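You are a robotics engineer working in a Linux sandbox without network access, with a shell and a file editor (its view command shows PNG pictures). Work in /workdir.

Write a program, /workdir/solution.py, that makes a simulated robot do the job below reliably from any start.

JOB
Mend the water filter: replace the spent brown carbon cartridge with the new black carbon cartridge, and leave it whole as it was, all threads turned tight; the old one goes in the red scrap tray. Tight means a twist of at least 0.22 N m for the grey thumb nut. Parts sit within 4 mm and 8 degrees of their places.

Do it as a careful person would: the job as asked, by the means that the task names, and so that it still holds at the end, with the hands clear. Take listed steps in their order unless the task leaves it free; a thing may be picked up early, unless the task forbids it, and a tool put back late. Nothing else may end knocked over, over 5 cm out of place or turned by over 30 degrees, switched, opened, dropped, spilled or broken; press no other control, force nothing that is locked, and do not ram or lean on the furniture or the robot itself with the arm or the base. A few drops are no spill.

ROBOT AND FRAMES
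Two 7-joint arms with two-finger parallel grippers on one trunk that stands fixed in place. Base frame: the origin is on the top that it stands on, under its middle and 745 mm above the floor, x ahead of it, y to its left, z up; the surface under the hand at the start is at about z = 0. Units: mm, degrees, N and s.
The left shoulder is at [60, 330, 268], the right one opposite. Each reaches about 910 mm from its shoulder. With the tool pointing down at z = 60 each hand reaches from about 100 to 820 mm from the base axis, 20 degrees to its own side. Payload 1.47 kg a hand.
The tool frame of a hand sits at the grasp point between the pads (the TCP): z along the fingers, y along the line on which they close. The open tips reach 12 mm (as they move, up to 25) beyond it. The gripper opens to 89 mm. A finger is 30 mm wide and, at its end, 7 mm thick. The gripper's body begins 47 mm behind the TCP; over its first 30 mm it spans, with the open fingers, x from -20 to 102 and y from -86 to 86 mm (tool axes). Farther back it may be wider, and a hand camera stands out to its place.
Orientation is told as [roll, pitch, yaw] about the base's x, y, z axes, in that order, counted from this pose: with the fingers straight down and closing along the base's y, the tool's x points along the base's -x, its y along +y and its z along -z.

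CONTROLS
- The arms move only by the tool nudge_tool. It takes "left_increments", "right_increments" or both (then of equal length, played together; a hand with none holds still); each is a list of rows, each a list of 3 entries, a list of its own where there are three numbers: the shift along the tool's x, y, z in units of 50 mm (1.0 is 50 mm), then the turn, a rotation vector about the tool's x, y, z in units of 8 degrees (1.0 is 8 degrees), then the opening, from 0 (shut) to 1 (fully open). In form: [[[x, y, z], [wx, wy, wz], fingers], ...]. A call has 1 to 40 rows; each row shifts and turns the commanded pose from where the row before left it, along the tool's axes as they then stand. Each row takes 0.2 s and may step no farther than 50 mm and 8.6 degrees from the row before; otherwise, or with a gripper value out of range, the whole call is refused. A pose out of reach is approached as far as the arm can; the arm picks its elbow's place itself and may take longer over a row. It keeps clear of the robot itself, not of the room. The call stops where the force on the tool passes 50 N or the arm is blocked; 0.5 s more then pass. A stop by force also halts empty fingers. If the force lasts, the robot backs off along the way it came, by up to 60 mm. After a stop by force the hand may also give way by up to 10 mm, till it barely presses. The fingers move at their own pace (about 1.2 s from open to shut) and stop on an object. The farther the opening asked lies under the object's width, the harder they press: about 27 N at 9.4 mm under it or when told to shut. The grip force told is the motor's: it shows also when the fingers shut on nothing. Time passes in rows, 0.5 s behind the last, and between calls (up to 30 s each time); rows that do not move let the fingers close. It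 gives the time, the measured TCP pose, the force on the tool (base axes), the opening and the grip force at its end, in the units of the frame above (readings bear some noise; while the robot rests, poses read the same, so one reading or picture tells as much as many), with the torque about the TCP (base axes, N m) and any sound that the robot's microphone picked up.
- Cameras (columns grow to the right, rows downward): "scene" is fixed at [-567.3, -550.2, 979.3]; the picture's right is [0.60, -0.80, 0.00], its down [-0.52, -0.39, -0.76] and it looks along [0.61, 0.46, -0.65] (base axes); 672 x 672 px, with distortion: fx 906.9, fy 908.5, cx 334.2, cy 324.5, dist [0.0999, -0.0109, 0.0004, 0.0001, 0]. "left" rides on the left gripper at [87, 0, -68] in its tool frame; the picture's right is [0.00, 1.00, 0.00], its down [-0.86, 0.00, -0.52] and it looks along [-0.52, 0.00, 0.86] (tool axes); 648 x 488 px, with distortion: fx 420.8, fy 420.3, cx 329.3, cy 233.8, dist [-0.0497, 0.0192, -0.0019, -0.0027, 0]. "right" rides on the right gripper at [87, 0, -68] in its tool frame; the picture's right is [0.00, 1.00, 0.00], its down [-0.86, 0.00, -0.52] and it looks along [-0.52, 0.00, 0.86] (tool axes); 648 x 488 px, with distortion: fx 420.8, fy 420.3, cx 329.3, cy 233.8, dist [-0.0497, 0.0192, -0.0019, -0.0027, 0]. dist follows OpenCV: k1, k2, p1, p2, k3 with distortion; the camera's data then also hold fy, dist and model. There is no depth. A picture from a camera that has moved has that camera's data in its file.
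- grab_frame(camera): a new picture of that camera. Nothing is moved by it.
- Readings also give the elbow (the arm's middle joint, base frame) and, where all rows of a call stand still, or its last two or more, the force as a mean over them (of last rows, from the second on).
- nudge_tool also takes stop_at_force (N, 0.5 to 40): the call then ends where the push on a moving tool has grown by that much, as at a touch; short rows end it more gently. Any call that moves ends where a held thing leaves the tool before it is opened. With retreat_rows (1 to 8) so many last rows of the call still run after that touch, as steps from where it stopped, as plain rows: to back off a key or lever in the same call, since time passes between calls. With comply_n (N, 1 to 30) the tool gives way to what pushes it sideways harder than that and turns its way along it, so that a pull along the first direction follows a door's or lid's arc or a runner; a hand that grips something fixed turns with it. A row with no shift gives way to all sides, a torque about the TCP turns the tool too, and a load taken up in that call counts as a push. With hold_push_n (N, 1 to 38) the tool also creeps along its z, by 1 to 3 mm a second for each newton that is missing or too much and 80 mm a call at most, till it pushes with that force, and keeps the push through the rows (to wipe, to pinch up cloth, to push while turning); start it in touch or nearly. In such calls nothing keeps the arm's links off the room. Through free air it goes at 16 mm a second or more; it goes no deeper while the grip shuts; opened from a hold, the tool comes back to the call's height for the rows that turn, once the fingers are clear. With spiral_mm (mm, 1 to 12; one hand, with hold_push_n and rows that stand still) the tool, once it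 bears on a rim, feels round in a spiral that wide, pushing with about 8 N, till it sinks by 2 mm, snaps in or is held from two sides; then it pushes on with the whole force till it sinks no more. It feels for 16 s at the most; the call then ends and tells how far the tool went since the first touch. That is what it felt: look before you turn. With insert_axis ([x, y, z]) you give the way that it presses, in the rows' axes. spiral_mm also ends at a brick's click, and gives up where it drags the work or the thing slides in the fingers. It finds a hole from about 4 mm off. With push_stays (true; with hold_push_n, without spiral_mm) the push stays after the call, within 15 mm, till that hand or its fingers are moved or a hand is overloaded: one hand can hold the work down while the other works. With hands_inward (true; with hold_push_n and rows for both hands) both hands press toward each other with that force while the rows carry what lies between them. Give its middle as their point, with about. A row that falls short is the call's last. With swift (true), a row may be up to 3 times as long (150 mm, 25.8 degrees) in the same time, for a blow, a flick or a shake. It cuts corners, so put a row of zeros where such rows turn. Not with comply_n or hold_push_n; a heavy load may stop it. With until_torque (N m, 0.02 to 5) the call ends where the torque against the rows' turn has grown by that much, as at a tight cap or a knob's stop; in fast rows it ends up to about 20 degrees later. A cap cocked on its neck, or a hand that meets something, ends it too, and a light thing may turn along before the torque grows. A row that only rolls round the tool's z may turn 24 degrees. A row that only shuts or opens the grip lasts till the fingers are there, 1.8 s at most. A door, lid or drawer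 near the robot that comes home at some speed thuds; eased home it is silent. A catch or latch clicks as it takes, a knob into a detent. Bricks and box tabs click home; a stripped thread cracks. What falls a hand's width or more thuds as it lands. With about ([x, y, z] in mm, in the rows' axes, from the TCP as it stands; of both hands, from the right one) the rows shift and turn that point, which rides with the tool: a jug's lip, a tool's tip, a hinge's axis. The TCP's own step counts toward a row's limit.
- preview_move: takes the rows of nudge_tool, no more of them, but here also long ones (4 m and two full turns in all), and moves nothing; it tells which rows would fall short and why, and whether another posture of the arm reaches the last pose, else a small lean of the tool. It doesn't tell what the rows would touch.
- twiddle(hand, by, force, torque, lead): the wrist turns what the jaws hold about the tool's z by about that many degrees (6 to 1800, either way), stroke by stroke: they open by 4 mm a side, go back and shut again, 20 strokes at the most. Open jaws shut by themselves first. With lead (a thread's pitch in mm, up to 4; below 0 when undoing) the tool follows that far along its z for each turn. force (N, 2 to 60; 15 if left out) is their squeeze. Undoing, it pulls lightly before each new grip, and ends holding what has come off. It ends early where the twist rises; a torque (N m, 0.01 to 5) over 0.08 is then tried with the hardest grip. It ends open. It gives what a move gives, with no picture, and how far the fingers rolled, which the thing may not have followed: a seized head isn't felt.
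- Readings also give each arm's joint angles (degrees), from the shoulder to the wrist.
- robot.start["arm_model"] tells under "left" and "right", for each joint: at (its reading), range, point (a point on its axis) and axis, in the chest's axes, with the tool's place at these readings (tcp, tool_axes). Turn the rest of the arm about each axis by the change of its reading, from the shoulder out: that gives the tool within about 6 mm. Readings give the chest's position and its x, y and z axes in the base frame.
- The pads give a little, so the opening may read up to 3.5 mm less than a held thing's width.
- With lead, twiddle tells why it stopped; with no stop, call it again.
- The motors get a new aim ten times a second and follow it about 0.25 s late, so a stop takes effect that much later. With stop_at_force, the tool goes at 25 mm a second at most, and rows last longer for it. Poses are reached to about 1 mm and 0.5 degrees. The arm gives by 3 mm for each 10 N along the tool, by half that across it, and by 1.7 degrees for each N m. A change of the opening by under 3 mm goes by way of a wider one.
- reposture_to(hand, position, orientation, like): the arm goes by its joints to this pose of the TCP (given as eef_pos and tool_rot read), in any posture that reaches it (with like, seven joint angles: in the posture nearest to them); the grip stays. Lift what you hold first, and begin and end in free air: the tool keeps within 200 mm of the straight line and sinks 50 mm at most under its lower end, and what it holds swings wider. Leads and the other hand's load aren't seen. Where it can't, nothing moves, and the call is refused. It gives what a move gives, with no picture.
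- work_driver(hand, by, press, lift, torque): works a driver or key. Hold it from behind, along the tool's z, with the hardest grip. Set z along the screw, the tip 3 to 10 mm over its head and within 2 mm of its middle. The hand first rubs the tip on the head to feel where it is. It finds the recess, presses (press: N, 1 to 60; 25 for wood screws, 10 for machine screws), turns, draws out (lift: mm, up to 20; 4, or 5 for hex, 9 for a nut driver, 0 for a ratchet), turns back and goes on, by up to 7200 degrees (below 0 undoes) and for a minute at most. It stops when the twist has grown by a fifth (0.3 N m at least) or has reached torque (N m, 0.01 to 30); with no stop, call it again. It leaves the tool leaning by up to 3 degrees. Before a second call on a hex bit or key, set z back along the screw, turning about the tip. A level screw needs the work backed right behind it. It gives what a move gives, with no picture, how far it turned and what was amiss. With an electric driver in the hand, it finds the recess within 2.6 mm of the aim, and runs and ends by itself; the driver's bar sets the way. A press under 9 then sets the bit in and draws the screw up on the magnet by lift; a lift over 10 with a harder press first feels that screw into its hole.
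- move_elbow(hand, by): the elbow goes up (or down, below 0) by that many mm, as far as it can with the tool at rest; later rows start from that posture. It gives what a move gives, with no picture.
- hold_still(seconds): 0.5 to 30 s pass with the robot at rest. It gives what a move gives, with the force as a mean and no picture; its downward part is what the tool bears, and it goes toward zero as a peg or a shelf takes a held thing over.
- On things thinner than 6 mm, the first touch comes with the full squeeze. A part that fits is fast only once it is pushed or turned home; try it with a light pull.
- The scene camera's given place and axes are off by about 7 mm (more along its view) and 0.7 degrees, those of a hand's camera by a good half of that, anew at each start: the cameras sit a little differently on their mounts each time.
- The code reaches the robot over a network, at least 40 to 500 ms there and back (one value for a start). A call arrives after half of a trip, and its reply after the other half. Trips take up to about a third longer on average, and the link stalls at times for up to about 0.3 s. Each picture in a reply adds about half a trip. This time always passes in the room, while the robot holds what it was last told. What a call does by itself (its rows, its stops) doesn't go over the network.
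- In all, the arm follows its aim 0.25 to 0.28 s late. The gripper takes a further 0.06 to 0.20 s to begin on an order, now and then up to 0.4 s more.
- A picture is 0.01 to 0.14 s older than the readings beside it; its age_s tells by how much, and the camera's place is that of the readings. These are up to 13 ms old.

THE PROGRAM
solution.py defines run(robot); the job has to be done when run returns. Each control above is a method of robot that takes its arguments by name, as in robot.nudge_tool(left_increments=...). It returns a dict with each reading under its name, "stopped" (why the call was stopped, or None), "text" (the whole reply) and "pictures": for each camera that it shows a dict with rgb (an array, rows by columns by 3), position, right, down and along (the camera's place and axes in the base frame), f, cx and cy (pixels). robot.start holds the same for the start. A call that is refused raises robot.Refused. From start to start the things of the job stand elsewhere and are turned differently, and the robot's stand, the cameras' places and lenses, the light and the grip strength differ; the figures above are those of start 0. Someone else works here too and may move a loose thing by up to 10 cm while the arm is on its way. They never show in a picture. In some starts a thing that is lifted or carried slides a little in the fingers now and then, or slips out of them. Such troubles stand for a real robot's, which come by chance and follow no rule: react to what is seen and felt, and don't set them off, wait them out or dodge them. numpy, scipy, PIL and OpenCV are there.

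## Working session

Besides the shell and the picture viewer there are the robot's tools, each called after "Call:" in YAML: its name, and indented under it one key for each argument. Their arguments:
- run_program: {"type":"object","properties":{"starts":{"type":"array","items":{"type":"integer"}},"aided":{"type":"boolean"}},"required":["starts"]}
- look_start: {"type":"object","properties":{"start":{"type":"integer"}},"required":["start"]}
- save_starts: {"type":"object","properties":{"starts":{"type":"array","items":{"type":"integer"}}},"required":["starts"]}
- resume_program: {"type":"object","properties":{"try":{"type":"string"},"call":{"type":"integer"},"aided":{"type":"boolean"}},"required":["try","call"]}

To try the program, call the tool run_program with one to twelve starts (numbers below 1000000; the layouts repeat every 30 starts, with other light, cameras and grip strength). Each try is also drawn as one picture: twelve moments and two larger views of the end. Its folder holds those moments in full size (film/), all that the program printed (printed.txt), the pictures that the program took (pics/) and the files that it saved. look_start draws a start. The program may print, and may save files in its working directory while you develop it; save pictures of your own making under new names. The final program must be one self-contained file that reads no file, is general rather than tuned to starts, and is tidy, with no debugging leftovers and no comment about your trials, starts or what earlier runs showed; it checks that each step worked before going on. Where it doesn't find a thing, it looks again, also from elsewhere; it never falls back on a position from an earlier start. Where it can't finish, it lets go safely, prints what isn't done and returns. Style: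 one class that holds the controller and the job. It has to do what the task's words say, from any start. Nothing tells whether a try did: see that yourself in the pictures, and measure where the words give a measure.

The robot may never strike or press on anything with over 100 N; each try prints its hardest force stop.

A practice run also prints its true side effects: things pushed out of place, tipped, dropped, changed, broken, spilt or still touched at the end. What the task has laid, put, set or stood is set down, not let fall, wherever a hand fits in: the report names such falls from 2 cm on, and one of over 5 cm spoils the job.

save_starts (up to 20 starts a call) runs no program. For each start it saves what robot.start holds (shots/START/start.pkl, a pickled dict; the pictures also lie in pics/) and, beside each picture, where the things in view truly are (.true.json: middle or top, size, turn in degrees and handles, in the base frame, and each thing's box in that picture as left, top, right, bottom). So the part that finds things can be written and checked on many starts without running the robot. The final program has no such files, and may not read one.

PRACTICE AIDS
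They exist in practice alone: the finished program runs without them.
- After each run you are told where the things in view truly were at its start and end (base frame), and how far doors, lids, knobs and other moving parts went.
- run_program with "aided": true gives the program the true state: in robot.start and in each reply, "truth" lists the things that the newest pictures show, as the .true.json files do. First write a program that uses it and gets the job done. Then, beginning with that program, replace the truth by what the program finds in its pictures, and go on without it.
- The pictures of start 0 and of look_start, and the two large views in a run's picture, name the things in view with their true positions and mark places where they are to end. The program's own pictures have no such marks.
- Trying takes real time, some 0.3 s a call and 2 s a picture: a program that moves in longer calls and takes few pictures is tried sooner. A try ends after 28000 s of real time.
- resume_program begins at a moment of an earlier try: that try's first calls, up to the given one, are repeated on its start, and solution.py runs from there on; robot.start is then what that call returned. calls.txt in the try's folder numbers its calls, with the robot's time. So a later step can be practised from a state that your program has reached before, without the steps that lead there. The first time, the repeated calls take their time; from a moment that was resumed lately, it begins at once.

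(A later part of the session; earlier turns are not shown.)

```bash
cd /workdir && sed -n 1,520p main.py
```

```text
"""Mend the water filter: take it apart, change the carbon cartridge and build it up again.

The right arm does the work and sees with its own camera; the left arm waits aside.
Lengths are in mm and angles in degrees. A pose of the hand is the array
[x, y, z, heading, lean]: the heading is the direction in which its camera stands out,
and the lean tips the hand over toward that side.
"""
from itertools import product
from types import SimpleNamespace

import cv2
import numpy as np
from scipy.optimize import least_squares
from scipy.spatial.transform import Rotation

UP = np.array([0.0, 0.0, 1.0])
RISE = np.array([0.0, 0.0, 1.0, 0.0, 0.0])
LEVEL = np.eye(3)
LEVEL_HAND = np.diag([-1.0, 1.0, -1.0])
SHOULDERS = {"right": np.array([60.0, -330.0]), "left": np.array([60.0, 330.0])}
SHOULDER = SHOULDERS["right"]
LEFT_WAY_OUT = [np.array(pose, float) for pose in ([265, 560, 430, -30, 0], [60, 870, 400, 0, 0])]
LEFT_JOINT = np.array([141.0, 330.0])
SURVEY = [np.array(pose, float) for pose in
          ([367, -339, 420, 100, -31], [270, -225, 420, 140, -31], [279, 93, 420, 170, -31])]
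HUB = np.array([300.0, -100.0, 380.0, 45.0, 0.0])
BRISK = {"pace": 42.0, "turn": 8.4}
FULL_OPENING = 89.0
CAMERA = np.array([87.0, 0.0, -68.0])
FINGERTIPS = ((22, 38, 56, 66, 75, 89), (25, 24, 21.6, 19.4, 17, 12))

CELL = 4.0
CORNER = np.array([-200.0, -680.0])
GRID = CORNER + CELL * np.stack(np.meshgrid(np.arange(210), np.arange(350), indexing="ij"), -1)
UNSEEN_HEIGHT = 270.0
NO_WAY = 2000.0
WALL_LIMIT = 565.0
MARGINS = (8, 14, 22, 32)
TIGHT_MARGINS = (4, 8, 14)
LEANS = np.arange(-65.0, 41.0, 5.0)
ON_ITS_SIDE = 30.0
UPSIDE_DOWN = 70.0

BASE_TOP = 32.0
ROD_TOP = 181.0
PITCH = 1.25
THREAD_TURN = 2160.0
TIGHT = 0.30
TRAY_FLOOR = 4.0
TRAY_RIM = 12.0
LEAN = 35.0
BASE = ("white", [(65.3, 1.0), (65.3, 8.0), (63.9, 25.6)])


def part(label, colour, rings, marks, height, width, seat, tips,
         lean=0.0, mouth=0.0, neck=(), grips=(), reversible=False):
    """A round part; heights count from its underside. rings: (radius, height) of its coloured outline;
    marks: the same of the circles on its top; width: where it is gripped; seat: its height on the filter;
    tips: where the fingertips end; lean: how the hand leans to clear the rod; mouth: where its bore begins;
    neck: the rings of a narrower top; grips: (width, from, to) of the stretches by which it can be held,
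    unless they are its flank and its faces; reversible: whether its two faces are alike."""
    radius = max(r for r, _ in rings)
    return SimpleNamespace(label=label, colour=colour, rings=rings, marks=marks, radius=radius, height=height,
                           width=width, seat=seat, tips=tips, lean=lean, mouth=mouth, neck=neck,
                           grips=grips or [(width, 0, height), (height, 0, height)], reversible=reversible,
                           hull=np.array([(radius, 0.0), *rings, *neck]), middle=(rings[0][1] + rings[-1][1]) / 2)


def drum(label, colour, height, seat, tips, lean=LEAN):
    rings = [(27.2, 0.0), (28.0, 0.8), (28.0, height - 0.8), (27.2, height)]
    return part(label, colour, rings, [(27.5, height), (6.0, height)], height, 56, seat, tips, lean, reversible=True)


PARTS = {
    "blue": drum("blue cartridge", "blue", 30, 32, 9.7),
    "old": drum("brown cartridge", "brown", 30, 62, 9.7),
    "new": drum("black cartridge", "black", 30, 62, 9.7),
    "spacer": drum("orange spacer", "orange", 12, 92, 2.7),
    "pleated": drum("white cartridge", "white", 30, 104, 14.5, lean=0.0),
    "housing": part("housing", "blue", [(37.4, 105), (37.4, 106.8), (36, 108.6)], [(4.7, 124)], 124, 30, 32, 111.5,
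                    mouth=105.0, neck=[(15, 108.6), (15, 124)],
                    grips=[(30, 111.5, 124), (74, 72, 102), (74, 40, 70), (74, 4, 34)]),
    "nut": part("thumb nut", "grey", [(18.5, 0), (18.5, 13), (17.5, 14)], [(18, 14), (4.4, 14)], 14, 38, 156, 3.5),
    "cap": part("end cap", "yellow", [(11, 0), (11, 12.7), (8, 16)], [], 16, 22, 172, 3.0),
}
LOOSE_ON_ROD = {"nut": 163.5, "cap": 179.5}
HOLE_FROM_BELOW = {"nut": 4.95, "cap": 3.0}
COVERS = ["cap", "nut", "housing", "pleated", "spacer"]


def toward(heading):
    angle = np.radians(heading)
    return np.stack([np.cos(angle), np.sin(angle), np.zeros_like(angle)], -1)


def bearing(vector):
    return np.degrees(np.arctan2(vector[1], vector[0]))


def wrapped(angle):
    return (angle + 180.0) % 360.0 - 180.0


def headings_at(place):
    return bearing(place[:2] - SHOULDER) + np.arange(-150.0, 151.0, 10.0)


def ramp(value, low, high):
    return np.clip((value - low) / (high - low), 0.0, 1.0)


def turned(rotation_vector):
    return Rotation.from_rotvec(rotation_vector, degrees=True).as_matrix()


def tipped(tilt, direction):
    return turned(tilt * toward(direction + 90.0))


def hand_axes(pose):
    return turned([0, 0, pose[3]]) @ turned([0, pose[4], 0]) @ np.diag([1.0, -1.0, -1.0])


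def resting(spec, axes):
    """How high the middle of a part's coloured body lies over its lowest point."""
    return np.max(spec.hull @ (np.hypot(*axes[:2, 2]), -axes[2, 2])) + spec.middle * axes[2, 2]


def unsteadiness(axes):
    """0 for a round part that stands or lies on its side, up to 1 for one that leans halfway."""
    return min(3.0 * abs(axes[2, 2]) * np.hypot(*axes[:2, 2]), 1.0) ** 2


def surface(spec):
    """Points on a part, in its own frame."""
    ring = toward(np.arange(0.0, 360.0, 30.0))
    rings = [spec.radius * ring + height * UP for height in np.linspace(0, spec.rings[-1][1], 5)]
    return np.vstack(rings + [spec.radius / 2 * ring[::2], np.zeros(3), spec.height * UP])


def best_first(ways):
    """Pairs of a merit and a choice, in falling order of merit."""
    return sorted(ways, key=lambda way: -way[0])


def top_merit(ways):
    """The merit of the first of some ranked ways."""
    return ways[0][0] if ways else -99.0


def disc(radius):
    size = 2 * int(round(radius / CELL)) + 1
    return cv2.getStructuringElement(cv2.MORPH_ELLIPSE, (size, size))


def square(radius, step):
    """Level shifts of up to a radius each way."""
    steps = np.arange(-radius, radius + step / 2, step)
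    return np.stack(np.meshgrid(steps, steps, [0.0]), -1).reshape(-1, 3)


def within(centre, radius):
    return np.linalg.norm(GRID - centre[:2], axis=-1) <= radius


def lookup(chart, points):
    cells = np.clip(np.rint((points[..., :2] - CORNER) / CELL).astype(int), 0, np.array(chart.shape) - 1)
    return chart[cells[..., 0], cells[..., 1]]


def sample(image, pixels):
    chart = pixels.reshape(-1, pixels.shape[-2], 2).astype(np.float32)
    values = cv2.remap(image, chart, None, cv2.INTER_LINEAR, borderMode=cv2.BORDER_REPLICATE)
    return values.reshape(pixels.shape[:-1] + image.shape[2:])


class FilterRepair:
    """The controller and the job. A step that fails for good raises RuntimeError;
    a part that leaves the fingers raises InterruptedError, and is then found and taken again."""

    def __init__(self, robot):
        self.robot = robot
        self.reading = robot.start
        self.pose = self.measured_pose()
        self.opening = FULL_OPENING
        self.mount = np.zeros(6)
        self.ground = np.zeros(GRID.shape[:2], np.float32)
        self.axis = None
        self.spout = None
        self.tray = None
        self.stack = ["blue", "old"] + COVERS[::-1]
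        self.seats = {name: spec.seat for name, spec in PARTS.items()}
        self.lying = {}
        self.fallen = {}
        self.held = None
        self.bumps = 0
        self.misses = 0
        self.least_twist = 0.0

    # ---------------------------------------------------------------- moving

    def measured(self, hand="right"):
        turn = Rotation.from_euler("xyz", self.reading[hand + "_tool_rot"], degrees=True)
        return np.array(self.reading[hand + "_eef_pos"], float), turn.as_matrix() @ LEVEL_HAND

    def measured_pose(self):
        point, axes = self.measured()
        outward = bearing(point[:2] - SHOULDER)
        heading = outward + wrapped(bearing(axes[:, 1]) + 90.0 - outward)
        return np.r_[point, heading, np.degrees(np.arcsin(-axes[2, 0]))]

    def force(self):
        return np.array(self.reading["right_ft_force"], float)

    def width(self):
        return self.reading["right_gripper_width"]

    def row(self, axes, shift, next_axes):
        turn = Rotation.from_matrix(axes.T @ next_axes).as_rotvec(degrees=True)
        return [(axes.T @ shift / 50.0).tolist(), (turn / 8.0).tolist(), self.opening / FULL_OPENING]

    def still(self, count=1):
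        return [[[0, 0, 0], [0, 0, 0], self.opening / FULL_OPENING]] * count

    def chain(self, poses, pace, turn):
        """The poses from the present one on, with so many between them that each step is one row."""
        chain = [self.pose]
        for pose in poses:
            change = pose - chain[-1]
            count = int(max(np.linalg.norm(change[:3]) / pace, np.linalg.norm(change[3:]) / turn)) + 1
            chain += list(np.linspace(chain[-1], pose, count + 1)[1:])
        return chain

    def rows(self, poses, pace, turn):
        chain = self.chain(poses, pace, turn)
        return [self.row(hand_axes(pose), (onward - pose)[:3], hand_axes(onward))
                for pose, onward in zip(chain, chain[1:])]

    def play(self, rows, **options):
        for first in range(0, len(rows), 40):
            self.reading = self.robot.nudge_tool(right_increments=rows[first:first + 40], **options)
            if self.reading["stopped"] or "out of reach" in self.reading["text"]:
                break

    def move(self, *poses, pace=30.0, turn=8.0, **options):
        """Go through the poses; tells whether the hand got to the last one."""
        changed = np.any(np.abs(np.array(poses) - self.pose) > 1e-6, axis=0)
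        self.play(self.rows(poses, pace, turn), **options)
        actual = self.measured_pose()
        astray = np.abs(actual - poses[-1]) > (5, 5, 5, 4, 4)
        arrived = not (self.reading["stopped"] or astray.any())
        self.pose = np.array(poses[-1]) if arrived else np.where(changed | astray, actual, poses[-1])
        self.check_hold()
        return arrived

    def check_hold(self):
        if self.held and self.width() < self.held.width - 6:
            name, self.held = self.held.name, None
            raise InterruptedError(f"the {PARTS[name].label} slipped out of the fingers")

    def trim(self):
        """Take out what the measured pose lacks of the wanted one."""
        for _ in range(2):
            point, axes = self.measured()
            shift, wanted = self.pose[:3] - point, hand_axes(self.pose)
            angle = np.degrees(Rotation.from_matrix(axes.T @ wanted).magnitude())
            if np.abs(shift).max() < 0.65 and angle < 0.8:
                return
            if angle > 8 or np.linalg.norm(shift) > 20:
                raise RuntimeError("the arm does not follow")
            self.play([self.row(axes, 0.7 * shift, wanted if angle >= 0.8 else axes)])
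            self.check_hold()

    def fingers(self, opening):
        self.opening = min(opening, FULL_OPENING)
        self.play(self.still())

    def preview(self, poses):
        """Whether the arm can follow the poses, and whether it can be at the last one in any way."""
        for every in (1, 2, 3, 6):
            rows = self.rows(poses[:-2:every] + poses[-2:], BRISK["pace"] * every, BRISK["turn"] * every)
            if len(rows) <= 40:
                break
        text = self.robot.preview_move(right_increments=rows[:40])["text"]
        return "every row is in reach" in text, "no clear posture" not in text

    def raise_elbow(self):
        """An elbow that has drifted sideways goes back up, where it is clear of the room."""
        twist = self.reading["right_joint angles"][2]
        if 30 < abs(twist) < 150 and abs(twist - self.least_twist) > 10:
            self.reading = self.robot.move_elbow(hand="right", by=300.0)
            self.least_twist = self.reading["right_joint angles"][2]
            self.check_hold()

    def reposture(self, hand, pose):
        side = 1.0 if hand == "right" else -1.0
        outward = bearing(pose[:2] - SHOULDERS[hand])
        angles = Rotation.from_matrix(hand_axes(pose) @ LEVEL_HAND).as_euler("xyz", degrees=True)
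        like = [side * outward, -20, 0, 110, 0, 90, side * (outward - pose[3])]
        self.reading = self.robot.reposture_to(hand=hand, position=pose[:3].tolist(),
                                               orientation=angles.tolist(), like=[float(a) for a in like])
        if np.linalg.norm(self.measured(hand)[0] - pose[:3]) > 8:
            raise RuntimeError(f"the {hand} arm did not get to its place")
        if hand == "right":
            self.pose = pose.copy()

    def make_room(self):
        """Draw both hands in, swing the left arm aside and raise the right one over the table."""
        rows = {}
        for hand, shoulder in SHOULDERS.items():
            point, axes = self.measured(hand)
            out = point[:2] - shoulder
            goal = np.r_[shoulder + out * min(1.0, 340.0 / np.linalg.norm(out)), 430.0]
            rows[hand + "_increments"] = [self.row(axes, (goal - point) / 8, axes)] * 8
        self.reading = self.robot.nudge_tool(**rows)
        for pose in LEFT_WAY_OUT:
            self.reposture("left", pose)
        self.reposture("right", SURVEY[0])

    # ---------------------------------------------------------------- keeping clear

    def relief(self, without=None):
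        """The height of whatever stands on each cell of the table."""
        chart = self.ground.copy()
        chart[GRID[..., 0] > WALL_LIMIT] = NO_WAY
        chart[(np.abs(GRID[..., 0] + 16) < 96) & (np.abs(GRID[..., 1]) < 30)] = 108
        posts = [(np.zeros(2), 50, 108), (SHOULDER, 64, 16), (SHOULDER, 54, 330), (SHOULDERS["left"], 64, NO_WAY),
                 (LEFT_JOINT, 56, 400)]
        posts += [(np.array([-back, 0.0]), 24, 160 + 2.7 * back) for back in range(0, 200, 16)]
        if self.axis is not None:
            posts.append((self.axis, 67, 36))
            if without not in self.stack:
                posts.append((self.axis, 6, ROD_TOP))
                posts += [(self.axis, PARTS[n].radius + 2, self.seats[n] + PARTS[n].height) for n in self.stack]
            if self.spout is None:
                posts.append((self.axis, 105, 114))
            else:
                posts += [(self.axis + r * toward(self.spout), 6, 114) for r in range(60, 104, 6)]
        posts += [(place, PARTS[n].radius + 2, place[2] + PARTS[n].height)
                  for n, place in self.lying.items() if n != without]
        for centre, radius, height in posts:
            chart = np.maximum(chart, np.float32(height) * within(centre, radius))
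        return chart

    @staticmethod
    def hand_shape(opening):
        """Points on the fingers, the gripper's body, its camera and the wrist, in the tool frame."""
        half, tip = opening / 2, np.interp(opening, *FINGERTIPS)
        knuckle = min(half + 42, 86)
        finger = [(half, tip - back) for back in range(0, 50, 10)]
        finger += [(half + 8, tip), (half + 12, tip - 20), (half + 22, tip - 38), (knuckle, tip - 42)]
        points = [(x, side * y, z) for x in (-15, -5, 5, 15) for side in (-1, 1) for y, z in finger]
        points += [(x, y, z) for x in (-20, 0, 20) for y in np.linspace(-knuckle, knuckle, 13) for z in (-47, -77)]
        points += [(x, y, z) for x, z in ((40, -80), (60, -76), (80, -58), (103, -58), (112, -80), (105, -105))
                   for y in (-20, -7, 7, 20)]
        ring = toward(np.arange(0.0, 360.0, 18.0))
        rear = [radius * ring + z * UP for radius, z in
                ((42, -82), (50, -110), (50, -140), (50, -175), (50, -210), (50, -250), (50, -290))]
        return np.vstack([points] + rear)

    @staticmethod
    def load_shape(held):
        return held.foot + surface(PARTS[held.name]) @ held.axes.T

    def body(self, pose, shape, laden=False):
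        """The shape at a pose, with the wrist's side link and, if laden, the held part."""
        axes = hand_axes(pose)
        wrist = pose[:3] - 247 * axes[:, 2]
        ring = toward(np.arange(0.0, 360.0, 30.0))
        points = [pose[:3] + shape @ axes.T, wrist + 76 * toward(bearing(SHOULDER - wrist[:2])) + 50 * (ring - UP)]
        if laden and self.held:
            points.append(pose[:3] + self.load_shape(self.held) @ axes.T)
        return np.vstack(points)

    def headroom(self, pose, shape, chart):
        """How far the hand has to rise from a pose to pass well over what the chart holds."""
        points = self.body(pose, shape, laden=True)
        return np.max(lookup(chart, points) + 12 - points[:, 2])

    @staticmethod
    def strain(pose):
        """How awkward a pose is for the arm; above 1 it is not tried."""
        wrist = pose[:3] - 247 * hand_axes(pose)[:, 2] - np.r_[SHOULDER, 268.0]
        twist = abs(wrapped(pose[3] - bearing(wrist)))
        out = np.linalg.norm(wrist[:2])
        reach = np.hypot(out - 76, wrist[2])
        return max(twist / 135.0, 1 - (out - 130) / 100, 1 - (reach - 104) / 80, 1 - (614 - reach) / 120)

    @staticmethod
    def grasp_pose(name, place, heading, lean):
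        spec, angle = PARTS[name], np.radians(lean)
        height = spec.tips + np.interp(spec.width, *FINGERTIPS) * np.cos(angle) + 15 * abs(np.sin(angle))
        return np.r_[place + height * UP + 5 * np.sin(angle) * toward(heading), heading, lean]

    def charts(self, without=None):
        """The relief without the low trays, widened by each of the margins."""
        relief = self.relief(without)
        relief[relief <= TRAY_RIM] = 0
        return {margin: cv2.dilate(relief, disc(margin)) for margin in MARGINS}

    def ease(self, pose, shape, charts):
        """How good a pose is, by the room around the shape and the arm's strain; None if it won't do."""
        strain, room = self.strain(pose), 0
        if strain <= 1:
            points = self.body(pose, shape)
            for margin, chart in charts.items():
                below = lookup(chart, points)
                if np.any((below > 0) & (points[:, 2] < below + margin / 2)):
                    break
                room = margin
        return room - 16 * strain ** 2 if room else None

    def ranked(self, poses, shape, charts):
        """(merit, pose) of those poses that will do, best first."""
        ways = [(self.ease(pose, shape, charts), pose) for pose in poses]
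        return best_first(way for way in ways if way[0] is not None)

    def grasps(self, name, place, lean, charts):
        """(merit, pose) of the ways in which the hand can come down on a part at a place, best first."""
        poses = [self.grasp_pose(name, place, heading, lean) for heading in headings_at(place)]
        return self.ranked(poses, self.hand_shape(PARTS[name].width + 18), charts)

    @staticmethod
    def off_shoulder(pose):
        out = pose[:2] - SHOULDER
        return np.r_[SHOULDER + out * max(1.0, 190.0 / np.linalg.norm(out)), pose[2:]]

    def paths(self, goal):
        """Chains of close poses that lead to the goal: the direct one first, then some that turn elsewhere."""
        def leg(first, last):
            change = last - first
            count = int(max(np.linalg.norm(change[:2]) / 14, np.linalg.norm(change[3:]) / 3.5)) + 1
            return [first + change * share for share in np.arange(1, count + 1) / count]

        if np.linalg.norm(goal[:2] - self.pose[:2]) < 40 and abs(goal[4] - self.pose[4]) < 5:
            yield [self.pose] + leg(self.pose, goal)
        first, last = self.off_shoulder(self.pose), self.off_shoulder(goal)
        upright = np.array([1, 1, 1, 1, 0])
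        hub_in, hub_out = np.r_[HUB[:3], first[3:]], np.r_[HUB[:3], last[3:]]
        for stops in ([], [np.r_[first[:3], last[3:]]], [np.r_[last[:3], first[3:]]], [hub_in, hub_out],
                      [first * upright, last * upright], [pose * upright for pose in (first, hub_in, hub_out, last)]):
            across = [pose for ends in zip([first] + stops, stops + [last]) for pose in leg(*ends)]
            yield [self.pose] + leg(self.pose, first) + [self.off_shoulder(pose) for pose in across] + leg(last, goal)

    def route(self, path, chart, floor):
        """The path, lifted to a floor and over whatever the chart holds; None if there is no way over.
        A hand that stands too near a wall has its first steps to get away from it."""
        way, goal = np.array(path), path[-1]
        shape = np.vstack([self.hand_shape(self.opening), self.hand_shape(self.width())])
        need = np.array([max(floor, pose[2] + self.headroom(pose, shape, chart)) for pose in way])
        need[:4][need[:4] > NO_WAY / 2] = UNSEEN_HEIGHT
        need[0], need[-1] = max(need[0], self.pose[2]), max(need[-1], goal[2])
        need = np.minimum(np.maximum.accumulate(need), np.maximum.accumulate(need[::-1])[::-1])
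        apart = np.abs(np.subtract.outer(np.arange(len(way)), np.arange(len(way))))
        way[:, 2] = np.max(need - 14 * np.maximum(apart - 2, 0), axis=1)
        if way[:, 2].max() > 480:
            return None
        climb = [way[0]] * 2 if way[0, 2] > self.pose[2] + 2 else []
        return climb + list(way[2:-1:2]) + [way[-1]] * (2 if way[-1, 2] > goal[2] + 2 else 1) + [goal]

    def way_to(self, goal, then):
        """A way to the goal that the arm can follow, on to the pose then too, or None. The empty hand stays high."""
        relief = self.relief()
        cruise = 0.0 if self.held else min(max(self.pose[2], goal[2]), 250.0)
        for margin, floor in ((20, cruise), (8, 0.0)):
            chart = cv2.dilate(relief, disc(margin))
            for way in filter(None, (self.route(path, chart, floor) for path in self.paths(goal))):
                clear, possible = self.preview(way + ([] if then is None else [then]))
                if clear or not possible:
                    return way if clear else None
        return None

    def follow(self, way):
        """Go along a way; where something stops the arm, go back the way it came."""
        chain = self.chain(way, **BRISK)
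        if self.move(*way, **BRISK):
            self.raise_elbow()
            return True
        if self.reading["stopped"]:
            self.bumps += 1
            gaps = np.linalg.norm(np.array(chain[1:]) - self.pose, axis=1)
            self.move(*chain[np.argmax(gaps < gaps.min() + 10)::-1], pace=20.0)
            if self.bumps > 2:
                raise RuntimeError("something unseen is in the arm's way")
        return False

    def travel(self, goal, then=None):
        """Go to the goal if the arm can get there. The fingers open wider only once it is there."""
        self.raise_elbow()
        opening, widens = self.opening, self.opening > self.width() + 5
        if widens:
            self.opening = max(self.width(), 0.0)
        way = self.way_to(goal, then)
        arrived = way is not None and self.follow(way)
        self.opening = opening
        if arrived and widens:
            self.fingers(opening)
        return arrived

    def hover(self, ways, height=None):
        """Bring the hand over the best of some ranked poses that the arm can get to, by a height
        or else clear of everything; returns that pose, or None."""
        poses = []
        for _, pose in ways:
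            if len(poses) < 12 and all(np.any(np.abs(pose - other) > (45, 45, 45, 14, 8)) for other in poses):
                poses.append(pose)
        shape, chart = self.hand_shape(self.opening), cv2.dilate(self.relief(), disc(8))
        for again in (False, True):
            if poses and (not again or self.untangle()):
                for pose in poses:
                    if self.travel(pose + (height or max(self.headroom(pose, shape, chart), 30)) * RISE, then=pose):
                        return pose
        return None

    def untangle(self):
        """Give an arm that has wound itself up its plain posture back; tells whether it had."""
        if abs(self.reading["right_joint angles"][2]) < 100 or not self.travel(HUB):
            return False
        self.reposture("right", HUB)
        return True
```

```bash
cd /workdir && sed -n 520,1080p main.py
```

```text
        return True

    def parking_places(self, name):
        """Free places for a part, out of the way of the work that is still to come, best first."""
        spec = PARTS[name]
        sites = [("old", self.axis + PARTS["old"].seat * UP, "blue"), ("old", self.tray, None)]
        if "new" in self.lying:
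            sites.append(("new", self.lying["new"], "new"))
        kept = [np.zeros((1, 3))]
        for other, place, without in sites:
            for _, pose in self.grasps(other, place, LEAN, self.charts(without))[:1]:
                kept.append(self.body(pose, self.hand_shape(74)))
        kept = np.vstack(kept)
        kept = kept[kept[:, 2] < spec.height + 20, :2]
        charts = self.charts()
        bare = cv2.distanceTransform((self.relief() == 0).astype(np.uint8), cv2.DIST_L2, 5) * CELL - spec.radius
        spots = GRID[::4, ::4][(bare[::4, ::4] > 10) & (GRID[::4, ::4, 0] > 70)]
        gaps = np.linalg.norm(spots[:, None] - kept, axis=2).min(axis=1) - spec.radius
        merits = (np.minimum(lookup(bare, spots), 36) + np.minimum(gaps, 36)
                  + 0.3 * np.minimum(np.linalg.norm(spots - SHOULDER, axis=1), 230)
                  - 0.08 * np.linalg.norm(spots - self.axis[:2], axis=1))
        ranked = []
        for index in np.argsort(-merits)[:200:2]:
            place = np.r_[spots[index], 0.0]
            ranked += [(merits[index] + merit, place) for merit, _ in self.grasps(name, place, spec.lean, charts)[:1]]
        places = []
        for _, place in best_first(ranked):
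            if all(np.linalg.norm(place - other) > 60 for other in places):
                places.append(place)
        return places[:5]

    # ---------------------------------------------------------------- seeing

    def photo(self):
        self.play(self.still())
        self.check_hold()
        return self.developed(self.robot.grab_frame(camera="right")["pictures"]["right"])

    @staticmethod
    def developed(picture):
        rgb = picture["rgb"].astype(np.float32) / 255
        axes = np.array([picture["right"], picture["down"], picture["along"]], float).T
        return SimpleNamespace(
            soft=cv2.GaussianBlur(np.sqrt(rgb), (0, 0), 0.7),
            hsv=cv2.split(cv2.cvtColor(cv2.GaussianBlur(rgb, (0, 0), 0.9), cv2.COLOR_RGB2HSV)),
            place=np.array(picture["position"], float), axes=Rotation.from_matrix(axes).as_matrix(),
            focal=np.array([picture["f"], picture["fy"]]), centre=np.array([picture["cx"], picture["cy"]]),
            lens=np.array(picture["dist"], float), size=np.array(rgb.shape[1::-1]), colours={})

    def project(self, view, points, mount=None):
        """Pixels of points; mount is the shift and turn by which the camera sits off its given place."""
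        mount = self.mount if mount is None else mount
        local = ((points - view.place) @ view.axes - mount[:3]) @ turned(mount[3:])
        x, y = (np.clip(local[..., k] / np.maximum(local[..., 2], 1.0), -1.5, 1.5) for k in (0, 1))
        k1, k2, p1, p2, k3 = view.lens
        r2 = x * x + y * y
        gain = 1 + r2 * (k1 + r2 * (k2 + r2 * k3))
        bent = [x * gain + 2 * p1 * x * y + p2 * (r2 + 2 * x * x), y * gain + p1 * (r2 + 2 * y * y) + 2 * p2 * x * y]
        return np.stack(bent, -1) * view.focal + view.centre

    @staticmethod
    def in_picture(view, pixels):
        return np.all((pixels > 3) & (pixels < view.size - 4), axis=-1)

    def in_sight(self, view, pixels):
        """Which pixels lie in the picture but not in its lower corners, where the open fingers show."""
        slant = (pixels - view.centre) / view.focal
        return self.in_picture(view, pixels) & ((np.abs(slant[..., 0]) < 0.32) | (slant[..., 1] < 0.15))

    @staticmethod
    def colour(view, name):
        """How well each pixel matches a colour, from 0 to 1. Glare turns warm colours pale and yellowish."""
        if name not in view.colours:
            hue, sat, value = view.hsv
            glare = ramp(value, 0.96, 0.99)
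            warm = ramp(hue, 12, 18) * ramp(hue - 24 * glare, 44, 38)
            bleached = warm * glare * ramp(hue, 37, 41) * ramp(sat, 0.08, 0.13)
            plain = (hue > 15) & (hue < 41) & (sat > 0.26) & (sat < 0.6) & (value > 0.15)
            wood, light = (np.median(sat[plain]), np.median(value[plain])) if plain.any() else (0.38, 0.65)
            richer = sat - wood - 0.1 * ramp(value, light, 0.6 * light)
            woody = ramp(sat / wood + 0.1 * ramp(value, 0.78, 0.88), 0.6, 0.76)
            match = {
                "wood": lambda: np.maximum(warm * woody * ramp(value, 0.1, 0.18), bleached),
                "red": lambda: ramp(np.abs(wrapped(hue - 3)), 14, 10) * ramp(sat, 0.35, 0.5) * ramp(value, 0.1, 0.18),
                "green": lambda: ramp(np.abs(hue - 110), 45, 35) * ramp(sat, 0.08, 0.16) * ramp(value, 0.08, 0.14),
                "yellow": lambda: ramp(hue, 35, 39) * ramp(hue, 68, 60) * ramp(sat, 0.3, 0.42),
                "blue": lambda: ramp(hue, 180, 195) * ramp(hue, 245, 232) * ramp(sat, 0.12, 0.25),
                "white": lambda: ramp(sat, 0.9 * wood, 0.5 * wood) * ramp(value, 0.25, 0.4) * (1 - bleached),
                "grey": lambda: ramp(sat, 0.8 * wood, 0.47 * wood) * ramp(value, 0.08, 0.16) * (1 - bleached),
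                "black": lambda: np.maximum(ramp(value, 0.28, 0.16), ramp(sat, 0.28, 0.18) * ramp(value, 0.6, 0.48)),
                "orange": lambda: warm * ramp(sat, wood + 0.12, wood + 0.35) * ramp(value, 0.2, 0.45),
                "brown": lambda: warm * ramp(richer, 0.03, 0.16) * ramp(sat * value, 0.56, 0.42),
                "any": lambda: np.zeros_like(hue),
            }[name]()
            view.colours[name] = match.astype(np.float32)
        return view.colours[name]

    def cover(self, view, colour, points):
        """The share of a colour at each point, and 0 outside the picture."""
        pixels = self.project(view, points)
        return sample(self.colour(view, colour), pixels) * self.in_picture(view, pixels)

    def outline(self, view, rings, origin, axes, mount, count=64):
        """Points of a round body (in its own frame) along its outline, and the outline's outward normals."""
        circle = toward(np.arange(0.0, 360.0, 3.0))
        points = np.vstack([radius * circle + height * UP for radius, height in rings])
        pixels = self.project(view, origin + points @ axes.T, mount)
        hull = cv2.convexHull(pixels.astype(np.float32), returnPoints=False).ravel()
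        hull = np.r_[hull, hull[0]]
        steps = np.diff(pixels[hull], axis=0)
        lengths = np.linalg.norm(steps, axis=1) + 1e-9
        arc = np.r_[0, np.cumsum(lengths)]
        at = (np.arange(count) + 0.5) * arc[-1] / count
        side = np.searchsorted(arc, at) - 1
        share = ((at - arc[side]) / lengths[side])[:, None]
        normals = steps[side][:, ::-1] * (1, -1) / lengths[side, None]
        return points[hull[side]] * (1 - share) + points[hull[side + 1]] * share, normals

    def edges(self, view, colour, pixels, normals, span):
        """The best edge within span pixels along each normal, and whether there is one."""
        along = np.arange(-span - 2, span + 2.01, 0.5)
        lines = pixels[:, None] + along[:, None] * normals[:, None]
        shades, along = sample(view.soft, lines), along[4:-4]
        slope = np.linalg.norm(shades[:, 2:] - shades[:, :-2], axis=2)[:, 3:-3]
        merit = slope * np.exp(-0.5 * (along / span) ** 2)
        if colour != "any":
            match = sample(self.colour(view, colour), lines)
            merit *= np.clip(match[:, :-8] - match[:, 8:], 0, 1) + 0.15 * match[:, :-8]
        merit = merit[:, 1:-1] * (slope[:, 1:-1] >= np.maximum(slope[:, 2:], slope[:, :-2]))
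        line, best = np.arange(len(pixels)), np.argmax(merit, axis=1)
        before, peak, after = (slope[line, best + k] for k in range(3))
        offset = along[best + 1] + 0.25 * (before - after) / np.minimum(before - 2 * peak + after, -1e-6)
        return pixels + offset[:, None] * normals, (merit[line, best] > 0.004) & self.in_picture(view, pixels)

    def fit(self, sights, model, spread, spans=(5.0, 2.5, 1.2, 0.8)):
        """Fit outlines to edges. sights: pairs of a view and the sections that it shows;
        model(x) gives the body's origin, its axes and the camera's mount; spread is how far each x may be from 0.
        Returns x and the share of each outline that lies on an edge."""
        def misses(x):
            origin, axes, mount = model(x)
            return [np.sum((self.project(view, origin + points @ axes.T, mount) - found) * normals, axis=1)
                    for view, points, normals, found in matches]

        x = np.zeros(len(spread))
        for span in spans:
            origin, axes, mount = model(x)
            matches, shown, scale = [], [], 0.6
            for view, sections in sights:
                for colour, rings in sections:
                    points, normals = self.outline(view, rings, origin, axes, mount)
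                    placed = origin + points @ axes.T
                    pixels = self.project(view, placed, mount)
                    reach = max(3, round(span * view.focal[0] / np.linalg.norm(placed.mean(axis=0) - view.place)))
                    found, good = self.edges(view, colour, pixels, normals, reach)
                    matches.append((view, points[good], normals[good], found[good]))
                    shown.append(max(self.in_picture(view, pixels).sum(), len(pixels) / 2))
                    scale = max(scale, reach / 5)
            x = least_squares(lambda x: np.concatenate(misses(x) + [x / spread]), x,
                              loss="cauchy", f_scale=scale, max_nfev=12).x
        return x, np.array([np.sum(np.abs(miss) < 1.5) for miss in misses(x)]) / shown

    def contrast(self, view, sections, places):
        """How much more a body at each place would have its colour inside its outline than around it."""
        away = (places - view.place) * (1, 1, 0)
        away /= np.linalg.norm(away, axis=1, keepdims=True) + 1e-9
        frames = np.stack([away, np.cross(UP, away), np.broadcast_to(UP, away.shape)], axis=1)
        far = toward(np.linspace(-90.0, 90.0, 7))
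        total = 0
        for colour, rings in sections:
            radius, low, high = max(r for r, _ in rings), rings[0][1], rings[-1][1]
            inner = np.vstack([0.8 * radius * far + (high - 1) * UP, -0.85 * radius * far + (low + 2) * UP])
            outer = np.vstack([(radius + 4) * far + (high + 2) * UP, -(radius + 4) * far + (low - 2) * UP])
            inside, around = (self.cover(view, colour, places[:, None] + ring @ frames) for ring in (inner, outer))
            total = total + inside.mean(axis=1) - around.mean(axis=1)
        return total / len(sections)

    def sharpness(self, view, sections, placings):
        """How well a body's outlines lie on edges, from 0 to 1, for each of its placings (origin, axes)."""
        origins, frames = (np.array(column) for column in zip(*placings))
        total = 0
        for _, rings in sections:
            points, normals = self.outline(view, rings, *placings[len(placings) // 2], self.mount)
            pixels = self.project(view, origins[:, None] + points @ frames.transpose(0, 2, 1))
            step = sample(view.soft, pixels + 1.5 * normals) - sample(view.soft, pixels - 1.5 * normals)
            total = total + (np.tanh(np.linalg.norm(step, axis=-1) / 0.08) * self.in_picture(view, pixels)).mean(axis=1)
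        return total / len(sections)

    def locate(self, view, sections, guess, radius, sure=0.7, taken=None):
        """Where a body stands upright within a radius of a guess, off the taken cells, with outlines
        at least so sharp; None if the picture doesn't show it."""
        coloured = [section for section in sections if section[0] != "any"]
        places = guess + square(radius, 2.0 if radius < 60 else 4.0)
        places = places[self.in_picture(view, self.project(view, places + sections[0][1][-1][1] * UP))]
        if taken is not None:
            places = places[~lookup(taken, places)]
        if not len(places):
            return None
        scores = np.concatenate([self.contrast(view, coloured, places[k:k + 20000])
                                 for k in range(0, len(places), 20000)])
        starts = [guess]
        while len(starts) < 6 and scores.max() > 0.1:
            starts.append(places[np.argmax(scores)])
            scores[np.linalg.norm(places - starts[-1], axis=1) < 12] = 0
        best, best_merit = None, sure + 0.38
        for start in starts:
            near = start + square(8, 1.0)
            start = near[np.argmax(self.sharpness(view, sections, [(place, LEVEL) for place in near]))]
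            x, _ = self.fit([(view, sections)], lambda x: (start + np.r_[x, 0], LEVEL, self.mount),
                            np.array([2.0, 2.0]), (1.2, 0.8))
            place = start + np.r_[x, 0]
            sharp = self.sharpness(view, sections, [(place, LEVEL)])[0]
            merit = sharp + self.contrast(view, coloured, place[None])[0]
            if sharp > sure and merit > best_merit:
                best, best_merit = place, merit
        return best

    @staticmethod
    def sections(name, lift=0.0):
        """The outlines by which a part is known: its coloured body first, then the circles on its top."""
        spec = PARTS[name]
        return [(colour, [(radius, height + lift) for radius, height in rings])
                for colour, rings in [(spec.colour, spec.rings)] + [("any", [mark]) for mark in spec.marks]]

    def filter_sections(self):
        """The outlines by which the filter is known, as far as it is built up."""
        names = [name for name in ("cap", "housing") if name in self.stack] or self.stack[-1:]
        return [self.sections(name, self.seats[name])[0] for name in names] + [BASE]

    def bare_rod(self):
        top = PARTS[self.stack[-1]]
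        return "any", [(4.0, top.seat + top.height), (4.0, ROD_TOP)]

    def find_filter(self, view, radius=130):
        axis = self.locate(view, self.filter_sections(), self.axis, radius, sure=0.58)
        if axis is not None and "nut" not in self.stack:
            x, _ = self.fit([(view, [BASE, self.bare_rod()])], lambda x: (axis + np.r_[x, 0], LEVEL, self.mount),
                            np.array([2.0, 2.0]), (2.0, 1.2, 0.8))
            axis = axis + np.r_[x, 0]
        return axis

    def find_part(self, view, name, guess, radius):
        """Where a part stands: on the filter, or else on the table or in a tray."""
        if name in self.stack:
            place = self.locate(view, self.sections(name), guess, radius)
            return None if place is None else self.gauge(view, name, place)
        relief = self.relief(name)
        taken = (relief > self.ground) & (relief > 30)
        for floor in sorted((0.0, TRAY_FLOOR), key=lambda floor: abs(floor - guess[2])):
            place = self.locate(view, self.sections(name), np.r_[guess[:2], floor], radius, taken=taken)
< truncated lines 250-269 >
... gap) * arc for gap in (3, 6)])).mean()

    def tray_in(self, view, colour):
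        """The corners of the tray of that colour, if the picture shows all of it."""
        mask = self.cover(view, colour, np.dstack([GRID, np.full(GRID.shape[:2], 10.0)])) > 0.5
        mask = cv2.morphologyEx(mask.astype(np.uint8), cv2.MORPH_CLOSE, disc(8))
        for contour in cv2.findContours(mask, cv2.RETR_EXTERNAL, cv2.CHAIN_APPROX_SIMPLE)[0]:
            box = cv2.minAreaRect(contour)
            if all(abs(side * CELL - 128) < 14 for side in box[1]):
                return CORNER + CELL * cv2.boxPoints(box)[:, ::-1]
        return None

    def find_tray(self, view):
        corners = self.tray_in(view, "red")
        return None if corners is None else np.r_[corners.mean(axis=0), TRAY_FLOOR]

    def find_spout(self, views):
        """The direction of the spout: where its bend lies on edges in all views."""
        directions = np.arange(-180.0, 180.0, 3.0)
        bend = np.array([(65, z) for z in range(60, 101, 8)] + [(r, 108) for r in range(70, 100, 4)], float)
        points = self.axis + toward(directions)[:, None] * bend[:, :1] + bend[:, 1:] * UP
        strength = []
        for view in views:
            slope = np.hypot(*(np.linalg.norm(cv2.Sobel(view.soft, -1, k, 1 - k), axis=2) for k in (0, 1)))
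            pixels = self.project(view, points)
            slope = sample(cv2.GaussianBlur(np.minimum(slope, 0.4), (0, 0), 2), pixels)
            strength.append(np.where(self.in_picture(view, pixels), slope, 0.15))
        strength = np.median(strength, axis=0)
        return directions[np.argmax(strength.mean(axis=1) + np.percentile(strength, 20, axis=1))]

    def chart_ground(self, views):
        """Bare wood is free, trays are low, the leaflet ahead rises from its front edge, the rest is tall."""
        table = np.dstack([GRID, np.zeros(GRID.shape[:2])])
        free, trays = np.zeros((2,) + GRID.shape[:2], np.uint8)
        for view in views:
            free |= self.cover(view, "wood", table) > 0.5
            for colour in ("red", "green"):
                patch = (self.cover(view, colour, table + 10 * UP) > 0.5).astype(np.uint8)
                for contour in cv2.findContours(patch, cv2.RETR_EXTERNAL, cv2.CHAIN_APPROX_SIMPLE)[0]:
                    if 3000 < cv2.contourArea(contour) * CELL ** 2 < 22000:
                        cv2.fillConvexPoly(trays, cv2.convexHull(contour), 1)
        free = cv2.morphologyEx(free | trays, cv2.MORPH_OPEN, disc(8))
        for place, radius in [(self.axis, 80)] + [(p, PARTS[n].radius + 14) for n, p in self.lying.items()]:
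            free |= within(place, radius)
        free = cv2.morphologyEx(free, cv2.MORPH_CLOSE, disc(14))
        _, labels, sizes, _ = cv2.connectedComponentsWithStats(1 - free)
        blocked = (free == 0) & (sizes[labels, cv2.CC_STAT_AREA] * CELL ** 2 > 8000)
        behind = np.cumsum(np.cumsum(blocked & (GRID[..., 0] > 280), axis=0) > 0, axis=0) * CELL
        ground = np.where(blocked, UNSEEN_HEIGHT, TRAY_RIM * trays)
        ground[blocked & (within(SHOULDER, 110) | within(np.array([-100.0, -100.0]), 260))] = 16
        self.ground = np.where(behind > 0, np.minimum(20 + 2.4 * behind, UNSEEN_HEIGHT), ground).astype(np.float32)

    def look_over(self, place, height, aside=0.0):
        """Bring the hand to where its camera looks down on a place, its heading changed by aside at least."""
        shape, relief = self.hand_shape(FULL_OPENING), self.relief()
        chart = cv2.dilate(relief, disc(20))
        choices = []
        for heading in bearing(place[:2] - SHOULDER) + np.arange(-90.0, 91.0, 30.0):
            change = abs(heading - self.pose[3])
            for back, lean in ((0, 0), (45, 0), (90, 0), (135, 0), (0, -31), (-60, -31)):
                pose = np.r_[place[:2] + back * toward(heading)[:2], height + abs(back) / 2, heading, lean]
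                extra = max(0.0, self.headroom(pose, shape, chart))
                if change >= aside and self.strain(pose) < 0.8 and extra < 150:
                    pose += extra * RISE
                    sight = np.linspace(place + 10 * UP, pose[:3] + hand_axes(pose) @ CAMERA, 30)[2:]
                    hidden = np.any(lookup(relief, sight) > sight[:, 2])
                    choices.append((abs(back) - 3 * lean + extra + 0.2 * change + 150 * hidden, pose))
                    break
        choices.sort(key=lambda choice: choice[0])
        return any(self.travel(pose) for _, pose in choices[:3])

    def search(self, finder, place, height, label=None):
        """Look for a thing: first where it should be, then from farther off, then over the whole table.
        A thing with a label has to be found; for another one the result may be None."""
        approaches = [lambda: self.look_over(place, height), lambda: self.look_over(place, height + 90, aside=85)]
        approaches += [lambda pose=pose: self.travel(pose) for pose in SURVEY]
        for approach in approaches:
            if not self.held:
                self.opening = FULL_OPENING
            found = finder(self.photo()) if approach() else None
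            if found is not None:
                return found
        if label:
            raise RuntimeError(f"the {label} is not to be found")
        return None

    def sight_filter(self):
        self.axis = self.search(self.find_filter, self.axis, 250.0, "filter")

    def sight_part(self, name):
        guess = self.lying.pop(name)
        place = self.search(lambda view: self.find_part(view, name, guess, 300), guess, PARTS[name].height + 150.0)
        if place is None:
            self.sight_fallen(name, guess)
        else:
            self.lying[name] = place

    def survey(self):
        views = []
        for pose in SURVEY:
            self.move(pose, **BRISK)
            views.append(self.photo())
        middle = np.array([180.0, -60.0, 0.0])
        lid = self.sections("housing", PARTS["housing"].seat)[:1]
        sightings = (self.locate(view, lid, middle, 300, sure=0.5) for view in views[::-1])
        self.axis = next((axis for axis in sightings if axis is not None), None)
        if self.axis is None:
            self.axis = self.search(lambda view: self.locate(view, lid, middle, 300, sure=0.5), middle, 330.0, "filter")
        self.chart_ground(views)
        close_views = self.calibrate()
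        self.spout = self.find_spout(views + close_views)
        self.chart_ground(views)
        trays = [tray for tray in map(self.find_tray, views) if tray is not None]
        self.tray = trays[-1] if trays else self.search(self.find_tray, middle, 330.0, "red tray")
        sightings = (self.find_part(view, "new", middle, 330) for view in views)
        self.lying["new"] = next((place for place in sightings if place is not None), middle)
        if self.lying["new"] is middle:
            self.sight_part("new")
        self.chart_ground(views)

    def calibrate(self):
        """Find the filter's axis and how the camera sits on the hand, from views all around the filter."""
        for _ in range(3):
            low, high = self.sweep(250.0)
            poses = [np.r_[self.axis[:2], z, low + share * (high - low), lean] for share, z, lean in
                     ((0.9, 320, -8), (0.95, 245, 0), (0.65, 245, 0), (0.5, 225, 22), (0.35, 245, 0), (0.05, 245, 0))]
            views = [self.photo() for pose in poses if self.travel(pose)]
            if len(views) >= 3:
                x, support = self.fit([(view, self.filter_sections()) for view in views],
                                      lambda x: (self.axis + np.r_[x[6:], 0], LEVEL, x[:6]),
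                                      np.array([4, 4, 5, 0.5, 0.5, 0.5, 10, 10]), (14, 9, 5, 2.5, 1.2, 0.8, 0.8))
                lid = support.reshape(len(views), -1)[:, 1]
                if np.median(lid) > 0.6 and lid.min() > 0.2:
                    self.mount, self.axis = x[:6], self.axis + np.r_[x[6:], 0]
                    return views
            self.sight_filter()
        raise RuntimeError("the views of the filter do not agree")

    def sweep(self, height):
        """The widest range of headings through which the upright hand can turn over the filter."""
        chart = cv2.dilate(self.relief("blue"), disc(14))
        shape = self.hand_shape(60)
        headings = bearing(self.axis[:2] - SHOULDER) + np.arange(-135.0, 136.0, 5.0)
        runs = [[]]
        for heading in headings:
            points = self.body(np.r_[self.axis[:2], height, heading, 0], shape)
            if np.all(points[:, 2] > lookup(chart, points) + 5):
                runs[-1].append(heading)
            else:
                runs.append([])
        run = max(runs, key=len)
        if len(run) < 8:
            raise RuntimeError("there is no room to turn the hand over the filter")
        return run[0], run[-1]

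    def measure_hold(self, view):
        """See whether the held part has sunk or tipped between the fingers."""
        point, axes = self.measured()
        sections = self.sections(self.held.name)
        foot, grip_axes = self.held.foot, self.held.axes
        pads = np.array([0.0, 0.0, 18.0])

        def slid(x):
            pitch = turned([0, x[1], 0])
            return pads + pitch @ (foot - pads) - x[0] * grip_axes[:, 2], pitch @ grip_axes

        def model(x):
            new_foot, new_axes = slid(x)
            return point + axes @ new_foot, axes @ new_axes, self.mount

        pitches = np.arange(-20.0, 21.0) if PARTS[self.held.name].radius > 20 else np.zeros(1)
        trials = np.stack(np.meshgrid(np.arange(-12.0, 12.5, 0.5), pitches), -1).reshape(-1, 2)
        sharp = self.sharpness(view, sections, [model(x)[:2] for x in trials])
        merit = sharp - 0.006 * np.abs(trials[:, 0]) - 0.003 * np.abs(trials[:, 1])
        if merit.max() > max(0.6, merit[len(merit) // 2] + 0.04):
            self.held.foot, self.held.axes = slid(trials[np.argmax(merit)])

    # ---------------------------------------------------------------- handling

    def carrying_lean(self):
        """The lean at which the held part is upright."""
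        upright = self.held.axes[:, 2]
        return np.degrees(np.arctan2(-upright[0], -upright[2]))

    def carrying_pose(self, place):
        """The pose in which the held part stands upright with its underside at a place."""
        pose = np.r_[place, self.pose[3], self.carrying_lean()]
        pose[:3] -= hand_axes(pose) @ self.held.foot
        return pose

    def foot(self):
        point, axes = self.measured()
        return point + axes @ self.held.foot

    def downward(self):
        """Straight down, in the tool's axes."""
        return (-hand_axes(self.pose)[2]).tolist()

    def feel_down(self, depth, force=4.0):
        """Lower the hand until it touches something; tells whether it did."""
        return not self.move(self.pose - depth * RISE, pace=5.0, stop_at_force=force)

    def rise(self, height, **options):
        """Lift the hand, and tell whether it rose. Where the folded arm cannot go straight up, it goes outward too."""
        goal = self.pose + height * RISE
        outward = np.r_[toward(bearing(goal[:2] - SHOULDER)), 0, 0]
        risen = self.move(goal, pace=10.0, **options)
        return risen or not self.reading["stopped"] and self.move(goal + 15 * outward, pace=25.0, **options)

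    def feel_for_bore(self, push, width):
        """Press the held part down and let it circle until the rod's tip enters it."""
        self.play(self.still(5), hold_push_n=push, spiral_mm=width, insert_axis=self.downward())
        self.pose = np.r_[self.measured()[0], self.pose[3:]]
        self.check_hold()

    def reach_for(self, name, lean):
        """Put the open fingers around an upright part; returns its place, or None if that cannot be done."""
        spec = PARTS[name]
        on_filter, sighted = name in self.stack, False
        for _ in range(5):
            if on_filter:
                self.sight_filter()
            guess = self.axis + self.seats[name] * UP if on_filter else self.lying[name]
            self.opening = max(spec.width + 18, 70.0)
            height = 45.0 if lean else 60.0
            extra = max(0.0, ROD_TOP + 20 - guess[2] - height) if on_filter else 0.0
            ways = [] if name in self.fallen else self.grasps(name, guess, lean, self.charts(name))
            if self.hover(ways, height + extra) is None:
                return None
            if extra:
                self.move(self.pose - extra * RISE)
            place = self.find_part(self.photo(), name, guess, 20)
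            if place is None and sighted:
                place = guess
            if place is None:
                if not on_filter:
                    self.sight_part(name)
                    sighted = np.linalg.norm(self.lying[name] - guess) < 5
                continue
            sighted = False
            if on_filter:
                self.seats[name] = place[2]
            else:
                self.lying[name] = place
            if np.linalg.norm(place - guess) > 8:
                continue
            self.opening = spec.width + 18
            grasp = self.grasp_pose(name, place, *self.pose[3:])
            self.move(grasp + (spec.height - spec.tips + 10) * RISE, pace=15.0)
            if self.settle(grasp):
                return place
        return None

    def settle(self, grasp):
        """Lower the open fingers to a grasp; where they meet something, lift them again and tell so."""
        self.trim()
        if not self.feel_down(self.pose[2] - grasp[2]) or self.pose[2] < grasp[2] + 2:
            self.trim()
            return True
        self.rise(50.0)
        return False

    def squeeze(self, width):
        self.fingers(width - 13)
        return -4.5 < self.width() - width < 2

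    @staticmethod
    def holding(name, origin, frame, width, point, axes):
        """How a part sits in a hand at a point with axes, once the fingers have drawn it to their middle."""
        half = PARTS[name].height / 2 * frame[:, 2]
        foot = axes.T @ (origin + half - point) * (1, 0, 1) - axes.T @ half
        return SimpleNamespace(name=name, width=width, foot=foot, axes=axes.T @ frame)

    def take_hold(self, name, origin, frame, width):
        self.held = self.holding(name, origin, frame, width, *self.measured())
        self.lying.pop(name, None)
        self.fallen.pop(name, None)
        self.seats[name] = PARTS[name].seat
        if name in self.stack:
            self.stack.remove(name)

    def pick(self, name, lean):
        """Take an upright part off the filter or the table; tells whether that was done."""
        spec = PARTS[name]
        on_filter = name in self.stack
        for _ in range(3):
            place = self.reach_for(name, lean)
            if place is None:
                return False
            if self.squeeze(spec.width):
                break
            self.fingers(spec.width + 18)
            self.rise(45.0)
```

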